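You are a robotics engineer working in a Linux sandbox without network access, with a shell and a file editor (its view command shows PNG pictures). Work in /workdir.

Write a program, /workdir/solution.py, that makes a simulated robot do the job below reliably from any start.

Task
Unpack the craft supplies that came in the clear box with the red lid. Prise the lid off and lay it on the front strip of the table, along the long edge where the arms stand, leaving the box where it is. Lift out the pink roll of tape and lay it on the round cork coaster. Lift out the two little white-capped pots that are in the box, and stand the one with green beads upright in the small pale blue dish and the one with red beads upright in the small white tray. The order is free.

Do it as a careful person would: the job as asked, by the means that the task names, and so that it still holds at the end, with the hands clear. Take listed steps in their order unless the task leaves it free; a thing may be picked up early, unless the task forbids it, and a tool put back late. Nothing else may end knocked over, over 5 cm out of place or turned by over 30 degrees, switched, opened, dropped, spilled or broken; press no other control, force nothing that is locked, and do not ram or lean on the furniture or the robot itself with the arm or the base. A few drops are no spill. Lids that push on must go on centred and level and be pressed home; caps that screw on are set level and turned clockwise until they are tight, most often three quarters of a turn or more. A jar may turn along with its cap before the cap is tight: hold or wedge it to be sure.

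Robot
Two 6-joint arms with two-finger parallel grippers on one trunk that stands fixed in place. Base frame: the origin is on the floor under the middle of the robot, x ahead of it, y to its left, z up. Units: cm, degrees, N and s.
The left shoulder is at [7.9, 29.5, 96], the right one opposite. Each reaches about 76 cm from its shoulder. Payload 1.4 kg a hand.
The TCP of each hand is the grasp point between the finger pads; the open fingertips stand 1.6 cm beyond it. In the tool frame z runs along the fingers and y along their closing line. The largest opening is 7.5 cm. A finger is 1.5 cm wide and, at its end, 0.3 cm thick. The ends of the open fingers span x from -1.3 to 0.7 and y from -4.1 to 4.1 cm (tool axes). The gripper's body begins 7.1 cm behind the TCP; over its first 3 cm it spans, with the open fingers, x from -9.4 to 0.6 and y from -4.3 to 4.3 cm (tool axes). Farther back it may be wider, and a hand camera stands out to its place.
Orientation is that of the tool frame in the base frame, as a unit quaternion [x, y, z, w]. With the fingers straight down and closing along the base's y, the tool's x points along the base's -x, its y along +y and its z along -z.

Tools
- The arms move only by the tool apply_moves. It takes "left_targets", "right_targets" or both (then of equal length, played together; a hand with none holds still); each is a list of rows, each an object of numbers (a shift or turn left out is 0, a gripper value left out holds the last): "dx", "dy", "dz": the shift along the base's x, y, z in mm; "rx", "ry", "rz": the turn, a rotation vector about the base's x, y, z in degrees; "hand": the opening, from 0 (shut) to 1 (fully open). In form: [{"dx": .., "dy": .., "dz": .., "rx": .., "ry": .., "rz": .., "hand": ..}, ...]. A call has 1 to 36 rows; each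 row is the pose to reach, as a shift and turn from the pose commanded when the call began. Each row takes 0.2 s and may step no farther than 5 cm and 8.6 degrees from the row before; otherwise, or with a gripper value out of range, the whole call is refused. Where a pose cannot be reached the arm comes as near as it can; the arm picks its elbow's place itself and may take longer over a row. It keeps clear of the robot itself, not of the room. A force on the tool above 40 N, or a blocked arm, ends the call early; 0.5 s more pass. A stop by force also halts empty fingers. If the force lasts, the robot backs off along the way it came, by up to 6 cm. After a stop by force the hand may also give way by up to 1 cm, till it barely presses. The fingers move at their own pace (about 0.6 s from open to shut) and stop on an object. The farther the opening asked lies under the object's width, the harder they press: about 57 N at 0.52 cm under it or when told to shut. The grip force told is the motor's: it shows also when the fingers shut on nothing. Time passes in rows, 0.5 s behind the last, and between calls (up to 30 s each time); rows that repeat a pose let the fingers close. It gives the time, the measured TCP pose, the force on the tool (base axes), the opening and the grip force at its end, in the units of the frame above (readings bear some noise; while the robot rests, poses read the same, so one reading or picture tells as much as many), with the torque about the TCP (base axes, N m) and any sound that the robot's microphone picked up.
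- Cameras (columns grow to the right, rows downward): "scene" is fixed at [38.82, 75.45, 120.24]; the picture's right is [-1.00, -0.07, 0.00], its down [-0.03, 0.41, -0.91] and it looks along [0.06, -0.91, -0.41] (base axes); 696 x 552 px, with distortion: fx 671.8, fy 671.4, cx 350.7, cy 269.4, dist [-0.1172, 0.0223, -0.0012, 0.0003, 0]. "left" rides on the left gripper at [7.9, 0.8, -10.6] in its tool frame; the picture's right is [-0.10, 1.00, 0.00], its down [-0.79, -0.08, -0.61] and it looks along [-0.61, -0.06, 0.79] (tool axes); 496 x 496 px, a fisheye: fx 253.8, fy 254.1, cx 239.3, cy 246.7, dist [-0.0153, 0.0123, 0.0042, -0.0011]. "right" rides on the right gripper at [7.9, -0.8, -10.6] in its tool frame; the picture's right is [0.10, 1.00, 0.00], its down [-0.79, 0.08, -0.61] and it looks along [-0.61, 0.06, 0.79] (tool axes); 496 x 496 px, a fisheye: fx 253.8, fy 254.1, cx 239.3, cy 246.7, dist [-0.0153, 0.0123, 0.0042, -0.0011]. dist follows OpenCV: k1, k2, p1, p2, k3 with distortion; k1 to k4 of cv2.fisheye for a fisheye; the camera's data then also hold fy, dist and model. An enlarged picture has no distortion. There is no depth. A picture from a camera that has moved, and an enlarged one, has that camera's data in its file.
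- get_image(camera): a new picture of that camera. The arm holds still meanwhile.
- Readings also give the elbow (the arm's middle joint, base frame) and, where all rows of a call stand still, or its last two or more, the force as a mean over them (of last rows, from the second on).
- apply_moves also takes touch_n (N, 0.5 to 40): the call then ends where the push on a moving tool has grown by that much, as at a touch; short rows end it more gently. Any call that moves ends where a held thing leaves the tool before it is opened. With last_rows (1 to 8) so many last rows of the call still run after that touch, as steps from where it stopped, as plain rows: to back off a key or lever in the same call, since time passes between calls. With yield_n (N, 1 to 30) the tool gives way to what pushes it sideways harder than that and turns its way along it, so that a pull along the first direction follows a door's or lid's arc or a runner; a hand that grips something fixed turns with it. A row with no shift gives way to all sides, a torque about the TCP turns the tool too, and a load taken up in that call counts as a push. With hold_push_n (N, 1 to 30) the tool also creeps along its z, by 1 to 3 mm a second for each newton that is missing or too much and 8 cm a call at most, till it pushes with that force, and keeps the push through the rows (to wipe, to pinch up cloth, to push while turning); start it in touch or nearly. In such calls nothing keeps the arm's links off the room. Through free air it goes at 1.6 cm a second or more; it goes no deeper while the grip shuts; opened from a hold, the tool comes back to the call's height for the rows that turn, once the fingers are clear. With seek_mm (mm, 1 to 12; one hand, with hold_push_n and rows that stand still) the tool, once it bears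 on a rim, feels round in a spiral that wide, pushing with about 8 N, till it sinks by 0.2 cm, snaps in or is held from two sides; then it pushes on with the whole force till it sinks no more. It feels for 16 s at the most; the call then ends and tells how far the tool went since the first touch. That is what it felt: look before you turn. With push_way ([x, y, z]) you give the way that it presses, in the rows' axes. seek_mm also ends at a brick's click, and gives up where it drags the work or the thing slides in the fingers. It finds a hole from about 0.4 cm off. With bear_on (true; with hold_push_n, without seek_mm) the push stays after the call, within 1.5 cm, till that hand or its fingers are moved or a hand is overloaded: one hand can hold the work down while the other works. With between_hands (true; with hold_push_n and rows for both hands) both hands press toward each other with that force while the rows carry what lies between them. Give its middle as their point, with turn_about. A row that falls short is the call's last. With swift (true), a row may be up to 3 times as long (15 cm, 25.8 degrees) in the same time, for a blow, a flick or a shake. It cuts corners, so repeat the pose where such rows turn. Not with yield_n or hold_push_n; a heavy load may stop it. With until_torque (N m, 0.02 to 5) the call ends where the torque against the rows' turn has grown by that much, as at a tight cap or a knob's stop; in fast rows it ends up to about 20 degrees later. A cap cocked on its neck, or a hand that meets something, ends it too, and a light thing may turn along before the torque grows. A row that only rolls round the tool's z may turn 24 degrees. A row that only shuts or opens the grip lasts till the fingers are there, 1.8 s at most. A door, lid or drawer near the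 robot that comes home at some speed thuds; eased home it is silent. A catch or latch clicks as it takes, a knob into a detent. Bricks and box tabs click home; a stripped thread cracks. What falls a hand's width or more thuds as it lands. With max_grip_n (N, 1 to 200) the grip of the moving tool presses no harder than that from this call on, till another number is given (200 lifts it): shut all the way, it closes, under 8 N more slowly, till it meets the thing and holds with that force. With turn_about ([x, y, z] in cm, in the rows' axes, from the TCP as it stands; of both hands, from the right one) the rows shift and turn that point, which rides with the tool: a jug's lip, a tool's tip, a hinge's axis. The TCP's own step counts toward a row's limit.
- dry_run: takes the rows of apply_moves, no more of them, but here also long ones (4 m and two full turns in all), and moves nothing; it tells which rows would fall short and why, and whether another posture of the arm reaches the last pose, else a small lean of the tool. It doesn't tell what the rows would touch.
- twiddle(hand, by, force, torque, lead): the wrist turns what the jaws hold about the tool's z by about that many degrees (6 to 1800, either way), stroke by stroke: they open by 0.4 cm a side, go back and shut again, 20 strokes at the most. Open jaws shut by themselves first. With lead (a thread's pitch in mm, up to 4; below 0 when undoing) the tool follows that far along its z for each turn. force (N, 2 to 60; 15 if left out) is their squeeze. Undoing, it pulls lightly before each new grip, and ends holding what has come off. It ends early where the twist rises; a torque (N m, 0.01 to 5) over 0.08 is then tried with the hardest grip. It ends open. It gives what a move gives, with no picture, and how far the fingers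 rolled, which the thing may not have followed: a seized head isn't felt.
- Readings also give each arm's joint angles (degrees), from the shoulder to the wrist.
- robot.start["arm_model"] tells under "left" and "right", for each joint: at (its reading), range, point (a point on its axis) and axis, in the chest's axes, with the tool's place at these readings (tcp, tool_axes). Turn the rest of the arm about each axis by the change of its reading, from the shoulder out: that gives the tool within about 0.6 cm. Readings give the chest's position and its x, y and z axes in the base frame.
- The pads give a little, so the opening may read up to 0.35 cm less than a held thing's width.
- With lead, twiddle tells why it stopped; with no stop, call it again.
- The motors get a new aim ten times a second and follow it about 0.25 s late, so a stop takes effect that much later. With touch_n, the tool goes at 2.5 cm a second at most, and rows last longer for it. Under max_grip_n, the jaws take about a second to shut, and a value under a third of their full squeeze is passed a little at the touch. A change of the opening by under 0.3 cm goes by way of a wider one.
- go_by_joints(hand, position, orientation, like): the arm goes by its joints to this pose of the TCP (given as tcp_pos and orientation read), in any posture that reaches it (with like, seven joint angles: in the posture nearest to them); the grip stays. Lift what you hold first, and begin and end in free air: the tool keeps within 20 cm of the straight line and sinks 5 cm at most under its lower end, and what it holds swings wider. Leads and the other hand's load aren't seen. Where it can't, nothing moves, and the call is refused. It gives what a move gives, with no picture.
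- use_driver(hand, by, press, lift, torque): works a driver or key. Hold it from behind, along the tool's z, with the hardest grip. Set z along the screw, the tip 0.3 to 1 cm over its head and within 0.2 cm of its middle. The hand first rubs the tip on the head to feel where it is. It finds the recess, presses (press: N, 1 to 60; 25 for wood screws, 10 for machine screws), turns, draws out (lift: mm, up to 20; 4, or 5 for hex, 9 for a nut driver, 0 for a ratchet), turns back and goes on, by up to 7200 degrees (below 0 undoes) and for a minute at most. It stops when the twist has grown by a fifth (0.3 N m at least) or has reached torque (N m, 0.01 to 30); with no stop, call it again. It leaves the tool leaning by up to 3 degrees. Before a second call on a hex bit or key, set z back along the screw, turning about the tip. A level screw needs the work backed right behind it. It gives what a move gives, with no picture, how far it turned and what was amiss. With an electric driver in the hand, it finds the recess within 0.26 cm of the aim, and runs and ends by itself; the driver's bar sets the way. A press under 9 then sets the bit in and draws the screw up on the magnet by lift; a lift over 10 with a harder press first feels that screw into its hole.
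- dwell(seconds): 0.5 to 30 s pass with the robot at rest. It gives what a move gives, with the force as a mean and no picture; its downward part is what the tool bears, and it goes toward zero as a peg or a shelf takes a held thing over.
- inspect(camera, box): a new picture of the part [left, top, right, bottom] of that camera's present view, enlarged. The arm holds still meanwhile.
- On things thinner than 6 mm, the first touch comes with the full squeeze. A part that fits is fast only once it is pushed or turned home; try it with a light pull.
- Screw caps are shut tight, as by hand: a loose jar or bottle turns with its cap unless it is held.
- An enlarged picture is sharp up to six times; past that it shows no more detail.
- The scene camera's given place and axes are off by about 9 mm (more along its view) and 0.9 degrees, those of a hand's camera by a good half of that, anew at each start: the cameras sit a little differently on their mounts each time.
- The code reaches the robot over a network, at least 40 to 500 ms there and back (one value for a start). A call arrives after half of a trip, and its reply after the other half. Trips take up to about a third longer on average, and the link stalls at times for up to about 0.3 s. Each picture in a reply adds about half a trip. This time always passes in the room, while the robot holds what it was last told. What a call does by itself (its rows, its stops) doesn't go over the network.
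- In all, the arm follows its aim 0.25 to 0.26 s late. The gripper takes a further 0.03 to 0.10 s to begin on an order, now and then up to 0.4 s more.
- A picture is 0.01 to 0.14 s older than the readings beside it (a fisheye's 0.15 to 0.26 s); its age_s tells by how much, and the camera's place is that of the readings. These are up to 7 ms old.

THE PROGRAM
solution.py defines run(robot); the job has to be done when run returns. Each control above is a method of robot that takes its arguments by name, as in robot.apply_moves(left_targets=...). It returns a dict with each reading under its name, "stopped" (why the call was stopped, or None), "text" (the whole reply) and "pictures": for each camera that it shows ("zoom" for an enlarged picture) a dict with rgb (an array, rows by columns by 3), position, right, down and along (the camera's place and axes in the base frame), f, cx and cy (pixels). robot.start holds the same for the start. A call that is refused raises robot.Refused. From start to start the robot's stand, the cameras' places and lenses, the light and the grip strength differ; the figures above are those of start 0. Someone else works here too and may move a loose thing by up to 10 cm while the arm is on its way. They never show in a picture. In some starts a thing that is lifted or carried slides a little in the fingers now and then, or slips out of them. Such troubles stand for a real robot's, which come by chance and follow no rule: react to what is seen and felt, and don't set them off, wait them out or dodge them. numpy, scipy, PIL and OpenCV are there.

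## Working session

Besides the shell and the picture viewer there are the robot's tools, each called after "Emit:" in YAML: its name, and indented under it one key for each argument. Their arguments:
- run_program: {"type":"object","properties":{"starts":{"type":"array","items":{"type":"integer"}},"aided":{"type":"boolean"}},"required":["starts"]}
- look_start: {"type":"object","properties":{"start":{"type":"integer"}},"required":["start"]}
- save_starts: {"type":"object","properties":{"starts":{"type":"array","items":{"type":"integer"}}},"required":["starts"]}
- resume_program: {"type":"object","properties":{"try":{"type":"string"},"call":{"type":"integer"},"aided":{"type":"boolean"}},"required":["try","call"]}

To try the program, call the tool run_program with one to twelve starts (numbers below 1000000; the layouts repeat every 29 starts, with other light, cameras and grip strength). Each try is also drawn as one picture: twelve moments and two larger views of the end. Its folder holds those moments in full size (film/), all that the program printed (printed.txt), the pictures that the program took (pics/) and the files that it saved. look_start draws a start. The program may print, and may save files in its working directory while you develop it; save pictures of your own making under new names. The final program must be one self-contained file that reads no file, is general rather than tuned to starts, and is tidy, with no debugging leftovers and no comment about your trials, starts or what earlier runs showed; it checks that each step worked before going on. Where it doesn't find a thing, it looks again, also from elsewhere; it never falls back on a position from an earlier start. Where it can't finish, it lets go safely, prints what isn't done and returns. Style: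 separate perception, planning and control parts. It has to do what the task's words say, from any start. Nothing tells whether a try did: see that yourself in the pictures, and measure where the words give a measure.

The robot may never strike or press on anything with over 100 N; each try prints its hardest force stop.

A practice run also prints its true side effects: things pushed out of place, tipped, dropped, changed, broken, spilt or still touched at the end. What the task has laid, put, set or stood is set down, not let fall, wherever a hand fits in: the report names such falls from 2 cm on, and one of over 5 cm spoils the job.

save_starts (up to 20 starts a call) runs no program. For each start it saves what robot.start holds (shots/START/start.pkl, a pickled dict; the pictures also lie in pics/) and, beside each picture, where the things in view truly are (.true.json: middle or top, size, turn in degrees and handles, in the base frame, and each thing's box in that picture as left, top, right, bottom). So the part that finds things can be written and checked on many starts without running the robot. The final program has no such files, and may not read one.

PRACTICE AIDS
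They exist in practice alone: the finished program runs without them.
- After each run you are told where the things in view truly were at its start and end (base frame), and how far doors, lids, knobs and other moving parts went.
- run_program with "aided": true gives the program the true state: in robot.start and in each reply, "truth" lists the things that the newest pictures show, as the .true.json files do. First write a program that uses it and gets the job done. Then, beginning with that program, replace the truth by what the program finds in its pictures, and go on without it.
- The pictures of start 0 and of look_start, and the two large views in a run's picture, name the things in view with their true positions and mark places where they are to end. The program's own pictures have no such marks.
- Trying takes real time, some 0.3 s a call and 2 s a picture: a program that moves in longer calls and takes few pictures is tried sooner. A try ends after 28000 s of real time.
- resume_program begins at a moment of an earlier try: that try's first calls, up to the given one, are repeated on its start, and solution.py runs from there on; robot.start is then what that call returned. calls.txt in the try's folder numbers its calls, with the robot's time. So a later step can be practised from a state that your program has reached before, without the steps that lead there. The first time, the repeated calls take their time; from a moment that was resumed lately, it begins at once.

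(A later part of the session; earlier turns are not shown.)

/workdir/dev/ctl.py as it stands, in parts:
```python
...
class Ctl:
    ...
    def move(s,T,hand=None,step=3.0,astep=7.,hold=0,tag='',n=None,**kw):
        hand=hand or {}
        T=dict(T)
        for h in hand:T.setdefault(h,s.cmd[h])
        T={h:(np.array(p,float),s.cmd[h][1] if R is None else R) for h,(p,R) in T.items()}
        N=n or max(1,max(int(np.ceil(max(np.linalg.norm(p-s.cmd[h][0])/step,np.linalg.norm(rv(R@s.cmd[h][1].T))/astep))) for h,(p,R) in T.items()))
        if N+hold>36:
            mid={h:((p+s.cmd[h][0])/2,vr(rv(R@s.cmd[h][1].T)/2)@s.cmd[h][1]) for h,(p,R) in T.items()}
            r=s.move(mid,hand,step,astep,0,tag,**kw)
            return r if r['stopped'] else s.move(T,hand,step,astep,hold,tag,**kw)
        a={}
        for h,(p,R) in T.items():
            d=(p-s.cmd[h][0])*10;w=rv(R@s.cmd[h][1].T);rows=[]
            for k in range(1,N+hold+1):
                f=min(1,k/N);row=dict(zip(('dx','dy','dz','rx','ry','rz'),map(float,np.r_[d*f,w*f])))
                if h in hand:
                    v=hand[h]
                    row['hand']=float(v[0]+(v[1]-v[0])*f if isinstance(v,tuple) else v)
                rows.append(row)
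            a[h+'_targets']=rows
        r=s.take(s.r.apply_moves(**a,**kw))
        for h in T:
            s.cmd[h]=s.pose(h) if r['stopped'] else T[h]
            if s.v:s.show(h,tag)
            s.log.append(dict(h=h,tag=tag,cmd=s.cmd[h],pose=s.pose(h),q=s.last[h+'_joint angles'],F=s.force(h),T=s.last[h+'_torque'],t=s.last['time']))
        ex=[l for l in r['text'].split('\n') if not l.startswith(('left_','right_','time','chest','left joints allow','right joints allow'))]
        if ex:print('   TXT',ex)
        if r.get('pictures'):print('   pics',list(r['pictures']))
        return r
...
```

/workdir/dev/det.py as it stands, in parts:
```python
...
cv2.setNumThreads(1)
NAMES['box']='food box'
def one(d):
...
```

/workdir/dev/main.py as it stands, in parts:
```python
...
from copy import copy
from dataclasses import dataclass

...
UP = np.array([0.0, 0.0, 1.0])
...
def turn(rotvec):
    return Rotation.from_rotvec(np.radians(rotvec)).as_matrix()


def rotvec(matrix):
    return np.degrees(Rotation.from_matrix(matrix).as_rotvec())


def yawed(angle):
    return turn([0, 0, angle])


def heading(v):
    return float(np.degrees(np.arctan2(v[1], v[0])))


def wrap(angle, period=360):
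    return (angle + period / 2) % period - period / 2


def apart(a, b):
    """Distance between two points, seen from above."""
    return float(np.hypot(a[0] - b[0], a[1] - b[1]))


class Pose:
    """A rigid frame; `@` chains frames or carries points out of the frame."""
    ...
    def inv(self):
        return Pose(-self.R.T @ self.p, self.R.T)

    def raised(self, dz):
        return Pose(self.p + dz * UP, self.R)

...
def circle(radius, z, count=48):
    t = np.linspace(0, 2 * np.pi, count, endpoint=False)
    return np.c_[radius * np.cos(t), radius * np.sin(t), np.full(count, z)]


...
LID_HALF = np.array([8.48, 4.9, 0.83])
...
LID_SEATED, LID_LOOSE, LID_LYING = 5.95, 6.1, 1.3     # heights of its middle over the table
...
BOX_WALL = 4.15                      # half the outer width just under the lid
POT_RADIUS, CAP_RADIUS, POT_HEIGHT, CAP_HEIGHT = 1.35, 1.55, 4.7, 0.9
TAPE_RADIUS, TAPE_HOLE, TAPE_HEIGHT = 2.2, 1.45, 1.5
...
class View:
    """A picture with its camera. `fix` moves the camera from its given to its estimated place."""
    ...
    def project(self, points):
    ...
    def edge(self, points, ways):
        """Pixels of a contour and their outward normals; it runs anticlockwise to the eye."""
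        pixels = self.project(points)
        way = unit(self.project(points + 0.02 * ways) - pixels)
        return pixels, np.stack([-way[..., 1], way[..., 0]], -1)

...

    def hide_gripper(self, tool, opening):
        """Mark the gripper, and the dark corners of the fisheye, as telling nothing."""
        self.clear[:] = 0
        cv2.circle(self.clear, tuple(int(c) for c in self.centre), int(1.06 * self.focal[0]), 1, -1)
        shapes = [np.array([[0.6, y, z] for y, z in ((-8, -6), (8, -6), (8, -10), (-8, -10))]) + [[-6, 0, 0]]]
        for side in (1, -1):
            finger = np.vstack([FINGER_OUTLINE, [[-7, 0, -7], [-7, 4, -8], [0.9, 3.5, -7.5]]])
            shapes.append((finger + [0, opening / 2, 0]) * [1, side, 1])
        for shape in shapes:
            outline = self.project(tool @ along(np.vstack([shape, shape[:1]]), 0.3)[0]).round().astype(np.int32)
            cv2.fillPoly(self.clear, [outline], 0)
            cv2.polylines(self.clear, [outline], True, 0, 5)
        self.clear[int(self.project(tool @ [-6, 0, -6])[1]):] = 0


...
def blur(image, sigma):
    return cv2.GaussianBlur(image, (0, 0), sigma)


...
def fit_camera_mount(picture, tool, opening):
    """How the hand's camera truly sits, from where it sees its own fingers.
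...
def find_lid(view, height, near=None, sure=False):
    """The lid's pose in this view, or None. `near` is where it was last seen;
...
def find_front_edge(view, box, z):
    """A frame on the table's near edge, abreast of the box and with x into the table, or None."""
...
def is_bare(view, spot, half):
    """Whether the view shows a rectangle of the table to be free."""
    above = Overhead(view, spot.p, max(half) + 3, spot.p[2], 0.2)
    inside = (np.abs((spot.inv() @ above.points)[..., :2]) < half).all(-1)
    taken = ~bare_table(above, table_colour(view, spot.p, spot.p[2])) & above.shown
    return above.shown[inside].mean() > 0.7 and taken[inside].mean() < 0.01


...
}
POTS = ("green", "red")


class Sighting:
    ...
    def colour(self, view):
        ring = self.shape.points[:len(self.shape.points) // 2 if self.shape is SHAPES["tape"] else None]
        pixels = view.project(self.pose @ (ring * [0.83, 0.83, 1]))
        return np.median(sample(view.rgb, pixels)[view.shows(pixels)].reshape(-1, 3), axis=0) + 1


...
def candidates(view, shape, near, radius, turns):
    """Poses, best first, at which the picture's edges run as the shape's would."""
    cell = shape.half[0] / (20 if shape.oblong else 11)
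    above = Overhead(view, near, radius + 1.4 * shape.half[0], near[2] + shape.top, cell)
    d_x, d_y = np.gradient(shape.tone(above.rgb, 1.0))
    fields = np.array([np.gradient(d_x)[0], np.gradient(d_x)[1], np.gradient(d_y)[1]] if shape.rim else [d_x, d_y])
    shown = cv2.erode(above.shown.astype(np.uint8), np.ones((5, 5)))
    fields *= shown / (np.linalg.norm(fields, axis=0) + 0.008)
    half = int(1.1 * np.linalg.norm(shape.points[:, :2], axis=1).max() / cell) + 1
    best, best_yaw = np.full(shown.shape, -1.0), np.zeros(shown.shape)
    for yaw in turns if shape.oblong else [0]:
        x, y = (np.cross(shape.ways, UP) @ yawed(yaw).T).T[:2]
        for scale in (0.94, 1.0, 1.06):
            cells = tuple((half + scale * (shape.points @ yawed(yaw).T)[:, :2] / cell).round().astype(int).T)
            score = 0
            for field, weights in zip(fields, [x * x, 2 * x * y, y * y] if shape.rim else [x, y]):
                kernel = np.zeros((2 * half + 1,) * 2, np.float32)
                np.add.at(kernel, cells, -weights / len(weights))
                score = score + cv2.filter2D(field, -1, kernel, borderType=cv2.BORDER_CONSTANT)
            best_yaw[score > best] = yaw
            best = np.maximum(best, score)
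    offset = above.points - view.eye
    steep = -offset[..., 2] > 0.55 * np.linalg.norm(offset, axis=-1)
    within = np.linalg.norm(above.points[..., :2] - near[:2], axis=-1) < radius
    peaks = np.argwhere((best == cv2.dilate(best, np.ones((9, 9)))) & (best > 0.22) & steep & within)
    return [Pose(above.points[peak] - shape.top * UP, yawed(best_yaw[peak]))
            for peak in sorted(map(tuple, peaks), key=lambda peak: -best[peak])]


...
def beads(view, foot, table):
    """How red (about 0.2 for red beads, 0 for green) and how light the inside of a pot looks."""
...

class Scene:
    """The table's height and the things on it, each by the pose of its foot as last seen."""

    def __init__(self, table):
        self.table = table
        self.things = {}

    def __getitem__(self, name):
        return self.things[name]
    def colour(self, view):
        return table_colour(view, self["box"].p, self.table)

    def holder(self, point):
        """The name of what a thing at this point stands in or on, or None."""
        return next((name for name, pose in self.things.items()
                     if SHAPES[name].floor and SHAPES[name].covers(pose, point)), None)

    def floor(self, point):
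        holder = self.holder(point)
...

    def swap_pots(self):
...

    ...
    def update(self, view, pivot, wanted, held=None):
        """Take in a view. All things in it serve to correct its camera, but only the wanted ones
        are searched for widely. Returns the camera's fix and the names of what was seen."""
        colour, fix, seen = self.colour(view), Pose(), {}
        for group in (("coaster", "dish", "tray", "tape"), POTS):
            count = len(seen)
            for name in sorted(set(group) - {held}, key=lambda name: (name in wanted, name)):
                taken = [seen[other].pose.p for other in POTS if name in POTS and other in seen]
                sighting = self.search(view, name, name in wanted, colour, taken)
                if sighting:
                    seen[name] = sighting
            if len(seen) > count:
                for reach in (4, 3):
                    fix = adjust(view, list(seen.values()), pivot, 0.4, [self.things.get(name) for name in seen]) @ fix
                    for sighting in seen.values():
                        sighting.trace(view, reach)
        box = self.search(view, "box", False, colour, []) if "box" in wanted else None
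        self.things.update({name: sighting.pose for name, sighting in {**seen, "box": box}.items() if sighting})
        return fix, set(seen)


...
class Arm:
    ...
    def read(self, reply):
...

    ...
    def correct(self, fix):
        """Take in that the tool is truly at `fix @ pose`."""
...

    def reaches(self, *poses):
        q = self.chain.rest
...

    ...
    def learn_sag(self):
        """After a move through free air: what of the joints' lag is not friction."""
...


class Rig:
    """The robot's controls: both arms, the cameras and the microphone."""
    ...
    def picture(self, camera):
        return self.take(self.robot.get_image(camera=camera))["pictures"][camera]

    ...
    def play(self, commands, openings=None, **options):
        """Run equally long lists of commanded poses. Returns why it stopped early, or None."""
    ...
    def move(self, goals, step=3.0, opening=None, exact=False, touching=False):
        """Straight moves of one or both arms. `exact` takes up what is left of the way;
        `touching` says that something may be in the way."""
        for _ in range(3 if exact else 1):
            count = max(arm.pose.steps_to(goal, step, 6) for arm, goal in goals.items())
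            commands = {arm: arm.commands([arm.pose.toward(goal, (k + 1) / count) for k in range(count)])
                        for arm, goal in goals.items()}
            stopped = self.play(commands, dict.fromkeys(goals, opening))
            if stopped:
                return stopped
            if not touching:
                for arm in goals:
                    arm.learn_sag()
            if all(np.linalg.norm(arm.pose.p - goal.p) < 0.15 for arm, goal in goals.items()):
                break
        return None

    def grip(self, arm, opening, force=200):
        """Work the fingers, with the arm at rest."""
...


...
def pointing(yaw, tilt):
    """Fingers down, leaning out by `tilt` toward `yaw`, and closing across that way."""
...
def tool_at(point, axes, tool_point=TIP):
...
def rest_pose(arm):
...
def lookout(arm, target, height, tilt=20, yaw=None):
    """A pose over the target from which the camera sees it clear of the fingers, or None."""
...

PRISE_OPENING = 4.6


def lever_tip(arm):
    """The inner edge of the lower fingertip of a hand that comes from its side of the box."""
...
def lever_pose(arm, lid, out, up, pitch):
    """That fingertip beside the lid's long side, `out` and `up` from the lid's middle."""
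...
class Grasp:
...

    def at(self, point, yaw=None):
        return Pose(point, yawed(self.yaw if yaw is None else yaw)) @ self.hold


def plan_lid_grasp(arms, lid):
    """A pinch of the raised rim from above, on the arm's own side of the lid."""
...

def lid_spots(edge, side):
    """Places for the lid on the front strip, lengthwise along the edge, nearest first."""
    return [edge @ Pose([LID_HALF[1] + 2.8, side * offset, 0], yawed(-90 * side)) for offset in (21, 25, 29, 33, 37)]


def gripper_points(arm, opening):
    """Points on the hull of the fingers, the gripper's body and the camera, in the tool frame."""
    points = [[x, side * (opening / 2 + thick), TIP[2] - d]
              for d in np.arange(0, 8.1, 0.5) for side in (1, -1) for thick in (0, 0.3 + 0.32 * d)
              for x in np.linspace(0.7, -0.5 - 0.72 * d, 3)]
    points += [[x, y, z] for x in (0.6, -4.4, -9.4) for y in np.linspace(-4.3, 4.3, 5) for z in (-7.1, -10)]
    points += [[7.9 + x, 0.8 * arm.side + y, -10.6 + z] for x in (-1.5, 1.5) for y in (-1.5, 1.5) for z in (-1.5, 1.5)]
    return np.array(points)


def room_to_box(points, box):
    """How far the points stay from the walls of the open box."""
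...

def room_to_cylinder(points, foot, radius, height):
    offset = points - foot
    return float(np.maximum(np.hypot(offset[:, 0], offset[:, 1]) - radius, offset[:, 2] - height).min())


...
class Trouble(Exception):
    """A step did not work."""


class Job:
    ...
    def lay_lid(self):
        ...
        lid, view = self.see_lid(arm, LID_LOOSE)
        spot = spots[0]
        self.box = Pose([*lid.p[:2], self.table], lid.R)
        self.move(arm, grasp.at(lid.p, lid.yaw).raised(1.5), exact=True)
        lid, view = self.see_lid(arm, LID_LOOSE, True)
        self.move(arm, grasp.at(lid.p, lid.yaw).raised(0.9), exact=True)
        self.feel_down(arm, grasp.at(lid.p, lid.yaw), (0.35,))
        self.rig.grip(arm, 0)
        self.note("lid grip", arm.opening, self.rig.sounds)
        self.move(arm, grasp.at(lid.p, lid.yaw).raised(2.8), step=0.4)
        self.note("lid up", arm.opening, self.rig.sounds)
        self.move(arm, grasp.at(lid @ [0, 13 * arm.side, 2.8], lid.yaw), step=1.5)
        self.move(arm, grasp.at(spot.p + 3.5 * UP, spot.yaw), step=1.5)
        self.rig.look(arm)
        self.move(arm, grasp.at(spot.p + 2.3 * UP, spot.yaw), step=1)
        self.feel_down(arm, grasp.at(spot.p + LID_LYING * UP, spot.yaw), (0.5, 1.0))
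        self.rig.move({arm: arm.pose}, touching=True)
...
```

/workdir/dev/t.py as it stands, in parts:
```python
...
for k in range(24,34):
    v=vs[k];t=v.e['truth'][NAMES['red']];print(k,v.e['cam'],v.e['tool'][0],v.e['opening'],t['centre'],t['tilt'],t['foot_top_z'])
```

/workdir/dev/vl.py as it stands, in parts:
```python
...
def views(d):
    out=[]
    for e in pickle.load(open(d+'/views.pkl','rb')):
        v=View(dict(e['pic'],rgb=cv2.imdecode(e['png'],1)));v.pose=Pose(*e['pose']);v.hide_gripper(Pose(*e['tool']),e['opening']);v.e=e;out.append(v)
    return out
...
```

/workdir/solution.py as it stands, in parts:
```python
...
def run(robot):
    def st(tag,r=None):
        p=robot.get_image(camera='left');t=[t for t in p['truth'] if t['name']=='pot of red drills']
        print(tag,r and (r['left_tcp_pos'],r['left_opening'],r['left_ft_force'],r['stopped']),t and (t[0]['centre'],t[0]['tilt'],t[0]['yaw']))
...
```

View /workdir/start0/pics/000_right.png

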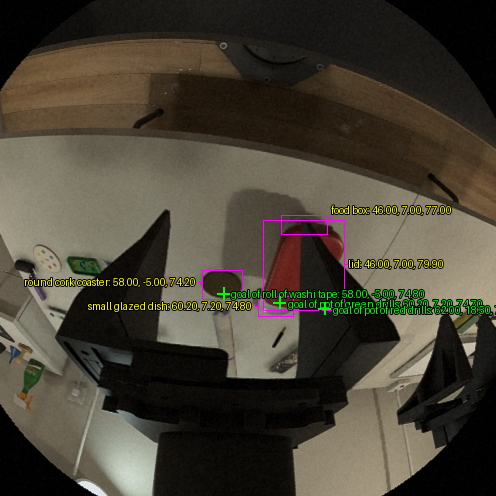

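```bash
cd /workdir && python - <<'E'
s=open('src/2_see.py').read()
s=s.replace('''    def hide_gripper(self''','''    def hide(self, points):
        """Mark whatever lies behind the hull of these points as telling nothing."""
        cv2.fillConvexPoly(self.clear, cv2.convexHull(self.project(points).round().astype(np.int32)), 0)

    def hide_gripper(self''')
open('src/2_see.py','w').write(s)

s=open('src/2c_things.py').read()
s=s.replace("steep = -offset[..., 2] > 0.55 *","steep = -offset[..., 2] > 0.6 *")
s=s.replace('''class Scene:''','''def body_of(name, margin=0.0):
    """Points round the foot and the top of a pot or of the tape."""
    radius, height = (CAP_RADIUS, POT_HEIGHT) if name in POTS else (TAPE_RADIUS, TAPE_HEIGHT)
    return np.vstack([circle(radius + margin, -margin, 16), circle(radius + margin, height + margin, 16)])


def likeness(first, second, points):
    """How alike (up to 1) two pictures of one camera are, within the hull of the points."""
    covered = copy(first)
    covered.clear = first.clear.copy()
    covered.hide(points)
    patch = first.clear > covered.clear
    details = [(blur(grey, 1.5) - blur(grey, 6))[patch] for grey in (np.log(v.rgb.mean(2) + 12) for v in (first, second))]
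    return float(np.corrcoef(*details)[0, 1])


class Scene:''')
s=s.replace('''        box = self.search(view, "box", False, colour, []) if "box" in wanted else None
        self.things.update({name: sighting.pose for name, sighting in {**seen, "box": box}.items() if sighting})
        return fix, set(seen)
''','''        shifted = [apart(s.pose.p, self[name].p) > 1.5 for name, s in seen.items()
                   if name in self.things and name in PLACES and self.holder(self[name].p) == "box"]
        if shifted and all(shifted):
            box = self.search(view, "box", True, colour, [])
            self.things["box"] = box.pose if box else self["box"]
        self.things.update({name: sighting.pose for name, sighting in seen.items()})
        return fix, set(seen)
''')
s=s.replace('''POTS = ("green", "red")
''','''POTS = ("green", "red")
PLACES = {"red": "tray", "green": "dish", "tape": "coaster"}
''')
open('src/2c_things.py','w').write(s)

s=open('src/3_ctl.py').read()
s=s.replace('''            if not touching:
                for arm in goals:
                    arm.learn_sag()
            if all(np.linalg.norm(arm.pose.p - goal.p) < 0.15 for arm, goal in goals.items()):
                break
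''','''            short = max(np.linalg.norm(arm.pose.p - goal.p) for arm, goal in goals.items())
            if not touching:
                if short > 3:
                    return "the arm fell short of its aim"
                for arm in goals:
                    arm.learn_sag()
            if short < 0.15:
                break
''')
open('src/3_ctl.py','w').write(s)

s=open('src/4_plan.py').read()
s=s.replace("import","import")
s=s.replace('''    def at(self, point, yaw=None):
        return Pose(point, yawed(self.yaw if yaw is None else yaw)) @ self.hold
''','''    def at(self, point):
        return Pose(point, yawed(self.yaw)) @ self.hold

    @property
    def foot(self):
        """The pose of the held thing."""
        return self.arm.pose @ self.hold.inv()
''')
a=s.index('def lid_spots');b=s.index('def gripper_points')
s=s[:a]+'''def lid_spots(edge, grasp):
    """Places for the held lid on the front strip, lengthwise along the edge, nearest first."""
    side = grasp.arm.side
    spots = [edge @ Pose([LID_HALF[1] + 2.2, side * offset, LID_LYING], yawed(-90 * side)) for offset in range(19, 40, 4)]
    return [spot for spot in spots if grasp.arm.reaches(spot @ grasp.hold, (spot @ grasp.hold).raised(7))]


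'''+s[b:]
a=s.index('def room_to_cylinder')
s=s[:a]+'''def room_to_thing(points, name, foot):
    radius, height = body_of(name).max(0)[[0, 2]]
    offset = points - foot
    return float(np.maximum(np.hypot(offset[:, 0], offset[:, 1]) - radius, offset[:, 2] - height).min())


def room(grasp, foot, name, scene):
    """The least clearance of the open hand round a thing and on its way up from there.
    Brushing the box's wall does less harm than meeting another thing, and counts for less."""
    points = grasp.at(foot) @ gripper_points(grasp.arm, grasp.opening)
    points = np.vstack([points + lift * UP for lift in (0, 1.5, 3)])
    return min([room_to_box(points, scene["box"]) + 0.6]
               + [room_to_thing(points, other, scene[other].p) for other in PLACES
                  if other != name and other in scene.things])


def plan_release(grasp, name, foot, scene):
    """The grasp, turned so that the held thing can be set down with its foot there; or None."""
    outward = heading(foot - grasp.arm.shoulder)
    for yaw in sorted(outward + np.arange(-90, 91, 10), key=lambda yaw: abs(yaw - 0.8 * outward)):
        turned = replace(grasp, yaw=yaw)
        if room(turned, foot, name, scene) > 1.3 and grasp.arm.reaches(turned.at(foot), turned.at(foot).raised(5)):
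            return turned
    return None


def plan_grasp(arms, name, scene):
    """The grasp with most room that also lets the same hand set the thing down at its place.

    A pot is taken by its cap. The open fingers don't fit round the tape in the box,
    so it is taken by its wall, with one finger in the hole.
    """
    foot, place = scene[name].p, scene.floor(scene[PLACES[name]].p)
    options = []
    for arm in arms:
        outward = heading(foot - arm.shoulder)
        for yaw in wrap(scene["box"].yaw, 15) + np.arange(-105, 106, 15):
            for tilt in range(15, 46, 5):
                if name in POTS:
                    holds = [tool_at((POT_HEIGHT - CAP_HEIGHT / 2) * UP, pointing(0, tilt), np.array([-0.6, 0, 0.2]))]
                else:
                    holds = [tool_at(np.array([0, side * 1.6, 0.35]), pointing(0, tilt)) for side in (1, -1)]
                for hold in holds:
                    grasp = Grasp(arm, hold, yaw, 4.2 if name in POTS else 2.5)
                    free = min(room(grasp, foot, name, scene), 0.8 if name in POTS else 1.4)
                    options.append((free - 0.012 * tilt - 0.001 * abs(yaw - outward), grasp))
    options.sort(key=lambda option: -option[0])
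    hopeless = set()
    for _, grasp in options:
        key, pose = (grasp.arm, tuple(grasp.hold.p)), grasp.at(foot)
        if key not in hopeless and grasp.arm.reaches(pose, pose.raised(7)):
            if plan_release(grasp, name, place, scene):
                return grasp
            hopeless.add(key)
    return None
'''
open('src/4_plan.py','w').write(s)
s=open('src/1_base.py').read()
s=s.replace("from dataclasses import dataclass","from dataclasses import dataclass, replace")
open('src/1_base.py','w').write(s)
E
cat > src/5_job.py <<'E'


# ======================================================================================
# The job
# ======================================================================================

class Trouble(Exception):
    """A step did not work."""


class Worker:
    """Moves that both halves of the job use."""

    TRAVEL_HEIGHT = 12.0             # of the tool over the table: a held pot then clears the box

    def __init__(self, rig, scene):
        self.rig, self.arms, self.scene = rig, rig.arms, scene

    def move_both(self, goals, **options):
        stopped = self.rig.move(goals, **options)
        if stopped:
            raise Trouble(stopped)

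    def move(self, arm, goal, **options):
        self.move_both({arm: goal}, **options)

    def rise(self, arm):
        missing = self.scene.table + self.TRAVEL_HEIGHT - arm.pose.p[2]
        if missing > 0.8:
            self.move(arm, arm.pose.raised(missing), step=1.5)

    def travel(self, arm, goal, opening=None, step=2.5, exact=False):
        """With the other arm out of the way: up, over the things on the table, and down."""
        for other in self.arms:
            if other is not arm:
                self.rest(other)
        if apart(arm.pose.p, goal.p) > 2.5:
            self.rise(arm)
            missing = self.scene.table + self.TRAVEL_HEIGHT - goal.p[2]
            if missing > 0.8:
                self.move(arm, goal.raised(missing), step=step, opening=opening)
        self.move(arm, goal, step=step, opening=opening, exact=exact)

    def rest(self, arm):
        if apart(arm.pose.p, rest_pose(arm).p) > 4:
            self.rise(arm)
            self.move(arm, rest_pose(arm))

    def feel_down(self, arm, goal, depths):
        """Sink past the goal till something bears the hand, then stop pressing.
        Returns how far over the goal the hand has stayed."""
        for depth in depths:
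            self.move(arm, goal.raised(-depth), step=0.4, touching=True)
            note("feel", depth, arm.pose.p - goal.p)
            if arm.pose.p[2] > goal.p[2] - depth + 0.35:
                break
        self.move(arm, arm.pose, touching=True)
        return arm.pose.p[2] - goal.p[2]

    def lookouts(self, near, arms):
        """Bring a hand's camera over a place, then over others round it, one after another."""
        for offset in ([0, 0, 0], [14, 4, 0], [10, -14, 0], [10, 18, 0], [-4, -18, 0], [-4, 18, 0]):
            target = np.r_[near[:2], self.scene.table] + offset
            for arm in sorted(arms, key=lambda arm: apart(arm.shoulder, target)):
                pose = lookout(arm, target, 17)
                if pose:
                    self.travel(arm, pose)
                    yield arm
                    break


class LidWork(Worker):
    """Prises the lid off and lays it on the front strip."""

    def __init__(self, rig, scene, lid):
        super().__init__(rig, scene)
        self.lid = lid
        self.pushes = [22, 25, 28, 28]

    @property
    def on_box(self):
        return self.lid.p[2] > self.scene.table + (LID_LYING + LID_SEATED) / 2

    @property
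    def loose(self):
        """The lid pops as it comes loose, and snaps if it is pressed home again."""
        return [sound for sound in self.rig.sounds if sound in ("pop", "snap")][-1:] == ["pop"]

    def see(self, arm, sure=False):
        """Look for the lid. On the box it is level and at a known height, which corrects the arm."""
        view = self.rig.look(arm)
        lid = (find_lid(view, self.lid.p[2], self.lid, sure)
               or find_lid(view, self.scene.table + (LID_LYING if self.on_box else LID_SEATED)))
        if lid is None:
            return None
        self.lid = lid
        if self.on_box:
            level = turn(np.degrees(np.cross(lid.R[:, 2], UP)))
            fix = Pose(arm.pose.p - level @ arm.pose.p, level)
            fix = fix.raised(self.scene.table + (LID_LOOSE if self.loose else LID_SEATED) - (fix @ lid).p[2])
            note("lid", arm.name, (fix @ lid).p, lid.yaw, "fix", rotvec(level), (fix @ arm.pose).p[2] - arm.pose.p[2])
            arm.correct(fix)
            view.pose, lid = fix @ view.pose, fix @ lid
            self.scene.things["box"] = Pose([*lid.p[:2], self.scene.table], yawed(lid.yaw))
        self.lid = Pose(lid.p, yawed(wrap(lid.yaw, 180)))
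        return view

    def search(self):
        for arm in self.lookouts(self.lid.p, self.arms):
            view = self.see(arm)
            if view:
                return view
        raise Trouble("the lid is nowhere to be seen")

    def close_in(self):
        """Bring both hands beside the lid, fingers toward it. Returns the lid as each sees it."""
        lids = dict.fromkeys(self.arms, self.lid)
        for arm in self.arms:
            self.rise(arm)
        self.move_both({arm: lever_pose(arm, self.lid, 10, 8, 10) for arm in self.arms}, opening=PRISE_OPENING)
        for out, up, sure in ((8, 3.2, False), (6.5, 1.2, True)):
            self.move_both({arm: lever_pose(arm, lids[arm], out, up, 10) for arm in self.arms})
            for arm in self.arms:
                if not self.see(arm, sure):
                    self.withdraw(lids)
                    self.search()
                    raise Trouble("the lid was not where it was expected")
                if apart(self.lid.p, lids[arm].p) > 3:
                    self.withdraw(lids)
                    raise Trouble("the box has been moved")
                lids[arm] = self.lid
        return lids

    def withdraw(self, lids):
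        self.move_both({arm: lever_pose(arm, lids[arm], 10, 8, 45) for arm in self.arms})

    def prise(self):
        """Set a fingertip of each hand against the box's wall under the lid's edge, and tip the
        hands up: the fingers lever the lid off while their tips hold the box down between them."""
        lids = self.close_in()
        push = self.pushes.pop(0) if len(self.pushes) > 1 else self.pushes[0]
        drift = dict.fromkeys(self.arms, 0.0)

        def poses(out, up, pitch):
            return {arm: lever_pose(arm, lids[arm], out, up, pitch) for arm in self.arms}

        def tips():
            return np.array([lids[arm].inv() @ (arm.pose @ lever_tip(arm)) for arm in self.arms])

        def press(shares, pitches):
            commands = {}
            for arm in self.arms:
                path = [lever_pose(arm, lids[arm] @ Pose([-share * drift[arm], 0, 0]), BOX_WALL, PRISE_LEVEL, pitch)
                        for share, pitch in zip(shares, pitches)]
                forces = [lids[arm].R @ [0, -arm.side * push * share, -PRISE_WEIGHT * share ** 2] for share in shares]
                commands[arm] = arm.commands(path, [(force, lever_tip(arm)) for force in forces])
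            stopped = self.rig.play(commands)
            note("press", pitches[-1], stopped, tips().ravel(), self.rig.sounds)
            return stopped

        pitch, ramp = 10, np.linspace(0, 1, 7)[1:]
        try:
            self.move_both(poses(5.6, -1.5, pitch), exact=True)
            self.move_both(poses(4.5, -1.5, pitch), step=0.4, touching=True)
            self.move_both(poses(4.3, PRISE_LEVEL, pitch), step=0.3, touching=True)
            note("under", tips().ravel())
            stopped = press(ramp, [pitch] * 6)
            set_at = tips()
            while pitch < 41 and not stopped and np.ptp((tips() - set_at)[:, 2]) < 0.8:
                for arm, tip in zip(self.arms, tips()):
                    drift[arm] += 0.7 * tip[0]
                stopped = press([1] * 6, pitch + 7.8 * ramp)
                pitch += 7.8
            if not stopped:
                press(1 - ramp, [pitch] * 6)
        finally:
            self.rig.move(poses(6.5, -1.0, pitch), step=0.3)
            self.withdraw(lids)

    def lift(self):
        """Pinch the lid's rim and lift it. Returns the grasp and where the lid is to go."""
        grasp = plan_lid_grasp(self.arms, self.lid)
        if grasp is None:
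            raise Trouble("the lid is out of reach")
        arm, box = grasp.arm, self.scene["box"]
        self.travel(arm, tool_at(self.lid.p + [-9, 13 * arm.side, 10], pointing(0, 5)), grasp.opening)
        view = self.see(arm) or self.search()
        self.edge = find_front_edge(view, self.scene["box"].p, self.scene.table)
        if self.edge is None:
            raise Trouble("the table's front edge was not seen")
        spot = next((spot for spot in lid_spots(self.edge, grasp) if is_bare(view, spot.raised(-LID_LYING), LID_HALF[:2] + 1.5)), None)
        if spot is None:
            raise Trouble("the front strip has no free place")
        for height, sure in ((5, False), (1.5, True)):
            aim = self.lid
            self.travel(arm, (aim @ grasp.hold).raised(height), grasp.opening, exact=sure)
            if not self.see(arm, sure) or apart(self.lid.p, aim.p) > 2.5:
                raise Trouble("the lid was not where it was expected")
        pose = self.lid @ grasp.hold
        self.move(arm, pose.raised(0.9), exact=True)
        self.move(arm, pose.raised(-0.15), step=0.4, touching=True)
        note("lid down", arm.pose.p - pose.p)
        self.rig.grip(arm, 0)
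        note("lid grip", arm.opening, self.rig.sounds)
        if not self.loose or not 0.7 < arm.opening < 1.6:
            self.rig.grip(arm, grasp.opening)
            raise Trouble("the lid's rim was missed" if self.loose else "the lid snapped home again")
        self.move(arm, pose.raised(2.8), step=0.4)
        return grasp, spot

    def lay(self):
        grasp, spot = self.lift()
        arm, pose = grasp.arm, spot @ grasp.hold
        try:
            if self.on_box:
                self.move(arm, (self.lid @ Pose([0, 13 * arm.side, 2.8])) @ grasp.hold, step=1.5)
            self.move(arm, pose.raised(2.2), step=1.5)
            self.move(arm, pose.raised(1.0), step=1)
            self.feel_down(arm, pose, (0.6, 1.2, 1.8))
        finally:
            self.lid = grasp.foot
            self.rig.grip(arm, grasp.opening)
        self.move(arm, arm.pose.raised(7), step=1.5)
        if not self.see(arm):
            self.search()
        note("lid laid", self.edge.inv() @ self.lid.p)

    @property
    def done(self):
        return not self.on_box and LID_HALF[1] < (self.edge.inv() @ self.lid.p)[0] < LID_HALF[1] + 5

    def step(self):
        if self.on_box and not self.loose:
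            self.prise()
        else:
            self.lay()


class Unpacking(Worker):
    """Takes the pots and the tape out of the box and sets them down at their places."""

    def __init__(self, rig, scene):
        super().__init__(rig, scene)
        self.held = None             # the name of what is in a hand, and the grasp

    def look(self, arm, wanted=()):
        view, name = self.rig.look(arm), None
        if self.held:
            name, grasp = self.held
            view.hide(grasp.foot @ body_of(name, 0.4))
        first = not set(POTS) <= set(self.scene.things)
        fix, seen = self.scene.update(view, arm.pose.p, wanted, name)
        note("look", arm.name, sorted(seen), (fix @ arm.pose).p - arm.pose.p, rotvec(fix.R))
        arm.correct(fix)
        if first and set(POTS) <= seen:
            green, red = (beads(view, self.scene[pot].p, self.scene.colour(view))[0] for pot in POTS)
            if green > red:
                self.scene.swap_pots()
        return seen

    def survey(self, names):
        """Look from above, and then from elsewhere, till all these things have been seen."""
        missing = set(names)
        near = np.mean([self.scene[name if name in self.scene.things else "box"].p for name in names], axis=0)
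        for arm in self.lookouts(near, [self.held[1].arm] if self.held else self.arms):
            missing -= self.look(arm, missing)
            if not missing:
                return
        raise Trouble("not seen: " + ", ".join(sorted(missing)))

    def approach(self, name, plan, heights):
        """Come down over a thing by stages, looking at each, and follow it if it has been moved.
        The hand's shadow may hide a pot's cap at the last stage."""
        for _ in range(4):
            grasp = plan()
            if grasp is None:
                raise Trouble(f"no way to reach the {name}")
            note("plan", name, grasp.arm.name, grasp.yaw, np.degrees(np.arccos(-grasp.hold.R[2, 2])))
            for height in heights:
                aim, first = self.scene.floor(self.scene[name].p), height == heights[0]
                self.travel(grasp.arm, grasp.at(aim).raised(height), None if self.held else grasp.opening, exact=not first)
                seen = name in self.look(grasp.arm, [name] if first else [])
                if not seen and (first or name not in POTS):
                    self.survey([name])
                    break
                if apart(self.scene[name].p, aim) > (1.8 if first else 1.0):
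                    break
            else:
                return grasp
        raise Trouble(f"could not settle over the {name}")

    def pick_up(self, name):
        low = 3.8 if name in POTS else 7.2
        grasp = self.approach(name, lambda: plan_grasp(self.arms, name, self.scene), (low + 4, low))
        arm, pose = grasp.arm, grasp.at(self.scene[name].p)
        self.move(arm, pose.raised(low), exact=True)
        self.move(arm, pose, step=0.8, touching=True)
        note("down", arm.pose.p - pose.p, "room", room(grasp, self.scene[name].p, name, self.scene))
        if arm.pose.p[2] - pose.p[2] > 0.9:
            raise Trouble(f"the fingers met something on their way down to the {name}")
        self.rig.grip(arm, 0, 14)
        note("grip", arm.opening)
        self.held = name, replace(grasp, hold=Pose(self.scene[name].p, yawed(grasp.yaw)).inv() @ Pose(arm.pose.p, pose.R))
        if not self.holding:
            raise Trouble(f"the fingers missed the {name}")
        self.move(arm, arm.pose.raised(self.scene.table + 7.6 - self.scene[name].p[2]), step=1, exact=True)

    @property
    def holding(self):
        name, grasp = self.held
        return 2.4 < grasp.arm.opening < 3.4 if name in POTS else 0.4 < grasp.arm.opening < 1.5

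    def check_beads(self):
        """Through the box's wall the beads' colour is faint, but in the hand it is plain."""
        name, grasp = self.held
        view = self.rig.look(grasp.arm)
        redness = beads(view, grasp.foot.p, self.scene.colour(view))[0]
        note("beads", name, redness)
        seen = "red" if redness > 0.11 else "green"
        if seen != name:
            self.scene.swap_pots()
            self.held = seen, grasp

    def put_down(self):
        name, grasp = self.held
        place = PLACES[name]
        grasp = self.approach(place, lambda: plan_release(grasp, name, self.scene.floor(self.scene[place].p), self.scene), (7.3, 3))
        foot = self.scene.floor(self.scene[place].p)
        self.move(grasp.arm, grasp.at(foot).raised(1.3), step=1, exact=True)
        if not self.holding:
            raise Trouble(f"the {name} has slipped from the fingers")
        self.feel_down(grasp.arm, grasp.at(foot), (0.7, 1.3, 1.9))
        self.let_go()
        if name not in self.look(grasp.arm):
            self.survey([name])

    def let_go(self):
        """Open the fingers and rise. Should the thing cling to a finger, strip it off on its floor."""
        (name, grasp), arm = self.held, self.held[1].arm
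        foot, pose = grasp.foot, arm.pose
        self.scene.things[name], self.held = Pose(self.scene.floor(foot.p)), None
        self.rig.grip(arm, grasp.opening + 0.6 * (name in POTS))
        for depth in (1.0, 1.5, 2.0):
            before, body = self.rig.look(arm), grasp.foot @ body_of(name)
            self.move(arm, pose.raised(1.8), step=0.6, touching=True)
            alike = likeness(before, self.rig.look(arm), body)
            note("cling", alike, arm.pose.p - pose.p)
            if alike < 0.75:
                break
            self.move(arm, pose.raised(-depth), step=0.4, touching=True)
        self.move(arm, pose.raised(8), step=1.5)

    def put_back(self, foot):
        """Set the held thing down where it was taken from, or just let go if it is lost."""
        name, grasp = self.held
        if self.holding:
            self.travel(grasp.arm, grasp.at(foot).raised(1.3), step=1.2, exact=True)
            self.feel_down(grasp.arm, grasp.at(foot), (0.7, 1.3, 1.9))
            self.let_go()
        else:
            self.held = None
            self.rig.grip(grasp.arm, grasp.opening)

    def transfer(self, name):
        try:
            self.pick_up(name)
            if name in POTS:
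                self.check_beads()
            self.put_down()
        finally:
            if self.held:
                self.put_back(self.scene[self.held[0]].p)

    def undone(self):
        return [name for name, place in PLACES.items()
                if name not in self.scene.things or self.scene.holder(self.scene[name].p) != place]


def first_sight(rig):
    """Calibrate the hands' cameras and find the lid on its box."""
    pictures = rig.robot.start["pictures"]
    views = [View(pictures["scene"])]
    for arm in rig.arms:
        arm.mount, error = fit_camera_mount(pictures[arm.name], arm.pose, arm.opening)
        note("mount", arm.mount.p, error)
        views.append(arm.view(pictures[arm.name]))
    lids = [lid for lid in (find_lid(view, 80) for view in views) if lid]
    return Pose(np.median([lid.p for lid in lids], axis=0), yawed(wrap(lids[-1].yaw, 180)))


def run(robot):
    rig = Rig(robot)
    lid = first_sight(rig)
    scene = Scene(lid.p[2] - LID_SEATED)
    scene.things["box"] = Pose([*lid.p[:2], scene.table], lid.R)
    lid_work, unpacking = LidWork(rig, scene, lid), Unpacking(rig, scene)
    note("hook", rig, scene)
    for _ in range(9):
        try:
            lid_work.step()
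        except Trouble as trouble:
            print("Trying again:", trouble)
        if lid_work.done:
            break
    if not lid_work.on_box:
        sure = False
        for _ in range(8):
            try:
                if not sure:
                    unpacking.survey([*PLACES, *PLACES.values()])
                    sure = True
                if not unpacking.undone():
                    break
                unpacking.transfer(unpacking.undone()[0])
            except Trouble as trouble:
                print("Trying again:", trouble)
                sure = False
    for arm in rig.arms:
        unpacking.rest(arm)
    if unpacking.undone() or not lid_work.done:
        print("Not done:", unpacking.undone(), lid_work.done)
E
python - <<'E'
s=open('/workdir/src/4_plan.py').read()
s=s.replace("PRISE_OPENING = 4.6\n","PRISE_OPENING = 4.6\nPRISE_LEVEL = -0.95                  # of the fingertips, from the lid's middle: just under its edge\nPRISE_WEIGHT = 3.0                   # with which each bears down, so that the box can't roll\n")
open('/workdir/src/4_plan.py','w').write(s)
E
cat > dev/aided.py <<'E'
import main,pickle,traceback
from main import *
np.set_printoptions(precision=2,suppress=True,linewidth=200)
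NAMES=dict(green='pot of green drills',red='pot of red drills',tape='roll of washi tape',dish='small glazed dish',tray='white drill tray',coaster='round cork coaster',box='food box',lid='lid')
class Log:
    def __init__(s,robot):
        s.truth={t['name']:t for t in robot.start.get('truth') or []};s.log=[];s.lines=[];s.t=0
    def hook(s,rig,scene):
        take=rig.take
        def take2(r):
            s.t=r.get('time',s.t)
            for t in r.get('truth') or []:
                o=s.truth.get(t['name'])
                if o and t['name'] in NAMES.values() and (np.linalg.norm(np.subtract(o['centre'],t['centre']))>.25 or abs(o['tilt']-t['tilt'])>3) and (t['foot_top_z'][0]<74.8 or t['tilt']>8): s.note('   TRUE',t['name'],t['centre'],t['yaw'],t['tilt'])
                s.truth[t['name']]=t
            ex=[l for l in r['text'].split('\n') if l and not l.startswith(('left_','right_','time','chest','left joints allow','right joints allow','heard: pop','stops so far','stopped'))]
            if (ex and not r.get('pictures')) or r['stopped']:s.note('TXT',r['stopped'],ex)
            return take(r)
        def look2(arm):
            pic=rig.picture(arm.name);v=arm.view(pic)
            s.log.append(dict(cam=arm.name,png=cv2.imencode('.png',pic['rgb'])[1],pic={k:x for k,x in pic.items() if k!='rgb'},pose=(v.pose.p,v.pose.R),tool=(arm.pose.p,arm.pose.R),read=(arm.reading.p,arm.reading.R),opening=arm.opening,truth=dict(s.truth),table=scene.table,box=(scene['box'].p,scene['box'].R),things={n:(p.p.copy(),p.R) for n,p in scene.things.items()},line=len(s.lines)))
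            return v
        rig.take=take2;rig.look=look2
    def note(s,*a):
        if a[0]=='hook': return s.hook(*a[1:])
        s.lines.append('%3.0fs v%d '%(s.t,len(s.log)-1)+' '.join('%.2f'%x if isinstance(x,float) else str(x) for x in a))
    def dump(s):
        pickle.dump(s.log,open('views.pkl','wb'));open('notes.txt','w').write('\n'.join(s.lines)+'\n')
def run(robot,job=None):
    L=Log(robot);main.note=L.note
    def pr(*a):L.note('PRINT',*a);print(*a)
    main.print=pr
    try:(job or main.run)(robot)
    except Exception:pr(traceback.format_exc()[-400:])
    L.dump()
E
sh dev/build.sh; printf "import sys;sys.path.insert(0,'/workdir/dev')\nfrom aided import run\n" > solution.py; python -c "import solution"
```

```text
(no output)
```

Emit:
run_program:
  starts: [5,9]
  aided: true

```text
start 5: the program ran to its end; ended at 194 s after 140 calls; force stops 0; side effects: none; picture: runs/023_start5/film.png
truly, at the start (base frame, cm): food box middle [41.0, 2.0, 77.0], turned 0.0 degrees; roll of washi tape middle [36.5, 2.0, 75.1], turned -90.0 degrees; round cork coaster middle [53.0, -10.0, 74.2], turned -90.0 degrees; pot of green drills middle [41.2, 2.0, 76.6], turned -90.0 degrees; small glazed dish middle [55.2, 2.2, 74.8], turned -90.0 degrees; pot of red drills middle [45.8, 2.0, 76.6], turned -90.0 degrees; white drill tray middle [57.0, 13.5, 74.5], turned -96.0 degrees; lid middle [41.0, 2.0, 79.9], turned 0.0 degrees; pink drill pen middle [52.0, 12.5, 74.6], turned -87.0 degrees; lid of the clear wax pot middle [54.8, 24.0, 75.4], turned -90.0 degrees; piece of pink wax middle [54.8, 24.0, 74.8], turned -40.0 degrees; clear wax pot middle [54.8, 24.0, 74.7], turned -90.0 degrees; lid of the clear wax pot middle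 [56.5, 28.5, 75.4], turned -90.0 degrees; piece of pink wax middle [56.5, 28.5, 74.8], turned -65.0 degrees; clear wax pot middle [56.5, 28.5, 74.7], turned -90.0 degrees; blue drill pen middle [53.5, -30.0, 74.6], turned -102.0 degrees
truly, at the end (base frame, cm): food box middle [41.6, 1.9, 77.0], turned 0.0 degrees; roll of washi tape middle [53.2, -10.0, 75.2], turned -157.0 degrees; round cork coaster middle [53.0, -10.0, 74.2], turned -90.0 degrees; pot of green drills middle [55.6, 2.4, 76.6], turned -119.0 degrees; small glazed dish middle [55.2, 2.2, 74.8], turned -90.0 degrees; pot of red drills middle [57.4, 13.2, 76.5], turned -112.0 degrees; white drill tray middle [57.1, 13.5, 74.5], turned -96.0 degrees; lid middle [31.8, 21.4, 75.3], turned -89.0 degrees; blue drill pen middle [53.5, -30.0, 74.6], turned -102.0 degrees; blue flat-backed gem middle [54.1, -42.0, 74.4], turned -90.0 degrees; lid of the clear wax pot middle [54.8, 24.0, 75.4], turned -90.0 degrees; green flat-backed gem middle [55.6, -39.6, 74.4], turned -90.0 degrees; green drill tray middle [55.0, -42.0, 74.5], turned -82.0 degrees; lid of the clear wax pot middle [56.5, 28.5, 75.4], turned -90.0 degrees; clear wax pot middle [54.8, 24.0, 74.7], turned -90.0 degrees; yellow flat-backed gem middle [54.4, -44.7, 74.4], turned -90.0 degrees
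truly, parts that move: upper arm of the tweezers turns from 0 (shut) to 3 (open) degrees: -0 at the start, -0 to -0 on the way, -0 at the end
Trying again: the table's front edge was not seen

start 9: the program ran to its end; ended at 240 s after 158 calls; force stops 0; side effects: none; picture: runs/023_start9/film.png
truly, at the start (base frame, cm): food box middle [41.0, -3.0, 77.0], turned 0.0 degrees; roll of washi tape middle [36.5, -3.0, 75.1], turned -90.0 degrees; round cork coaster middle [53.0, -15.0, 74.2], turned -90.0 degrees; pot of green drills middle [41.2, -3.0, 76.6], turned -90.0 degrees; small glazed dish middle [55.2, -2.8, 74.8], turned -90.0 degrees; pot of red drills middle [45.8, -3.0, 76.6], turned -90.0 degrees; white drill tray middle [57.0, 8.5, 74.5], turned -96.0 degrees; lid middle [41.0, -3.0, 79.9], turned 0.0 degrees; pink drill pen middle [52.0, 7.5, 74.6], turned -87.0 degrees; lid of the clear wax pot middle [54.8, 19.0, 75.4], turned -90.0 degrees; piece of pink wax middle [54.8, 19.0, 74.8], turned -40.0 degrees; clear wax pot middle [54.8, 19.0, 74.7], turned -90.0 degrees; lid of the clear wax pot middle [56.5, 23.5, 75.4], turned -90.0 degrees; piece of pink wax middle [56.5, 23.5, 74.8], turned -65.0 degrees; clear wax pot middle [56.5, 23.5, 74.7], turned -90.0 degrees; blue drill pen middle [53.5, -35.0, 74.6], turned -102.0 degrees
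truly, at the end (base frame, cm): food box middle [41.1, -3.3, 77.0], turned -1.0 degrees; roll of washi tape middle [53.0, -14.9, 75.2], turned -162.0 degrees; round cork coaster middle [53.0, -15.0, 74.2], turned -90.0 degrees; pot of green drills middle [55.5, -2.7, 76.6], turned -132.0 degrees; small glazed dish middle [55.2, -2.8, 74.8], turned -90.0 degrees; pot of red drills middle [57.6, 8.3, 76.5], turned -113.0 degrees; white drill tray middle [57.1, 8.4, 74.5], turned -96.0 degrees; lid middle [31.1, -22.2, 75.3], turned 88.0 degrees; blue drill pen middle [53.5, -35.0, 74.6], turned -102.0 degrees; lid of the clear wax pot middle [56.5, 23.5, 75.4], turned -90.0 degrees; lid of the clear wax pot middle [54.8, 19.0, 75.4], turned -90.0 degrees; piece of pink wax middle [56.5, 23.5, 74.8], turned -65.0 degrees; clear wax pot middle [56.5, 23.5, 74.7], turned -90.0 degrees; piece of pink wax middle [54.8, 19.0, 74.8], turned -40.0 degrees; clear wax pot middle [54.8, 19.0, 74.7], turned -90.0 degrees; green flat-backed gem middle [55.6, -44.6, 74.4], turned -90.0 degrees
truly, parts that move: upper arm of the tweezers turns from 0 (shut) to 3 (open) degrees: -0 at the start, -0 to -0 on the way, -0 at the end
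Trying again: no way to reach the dish
```

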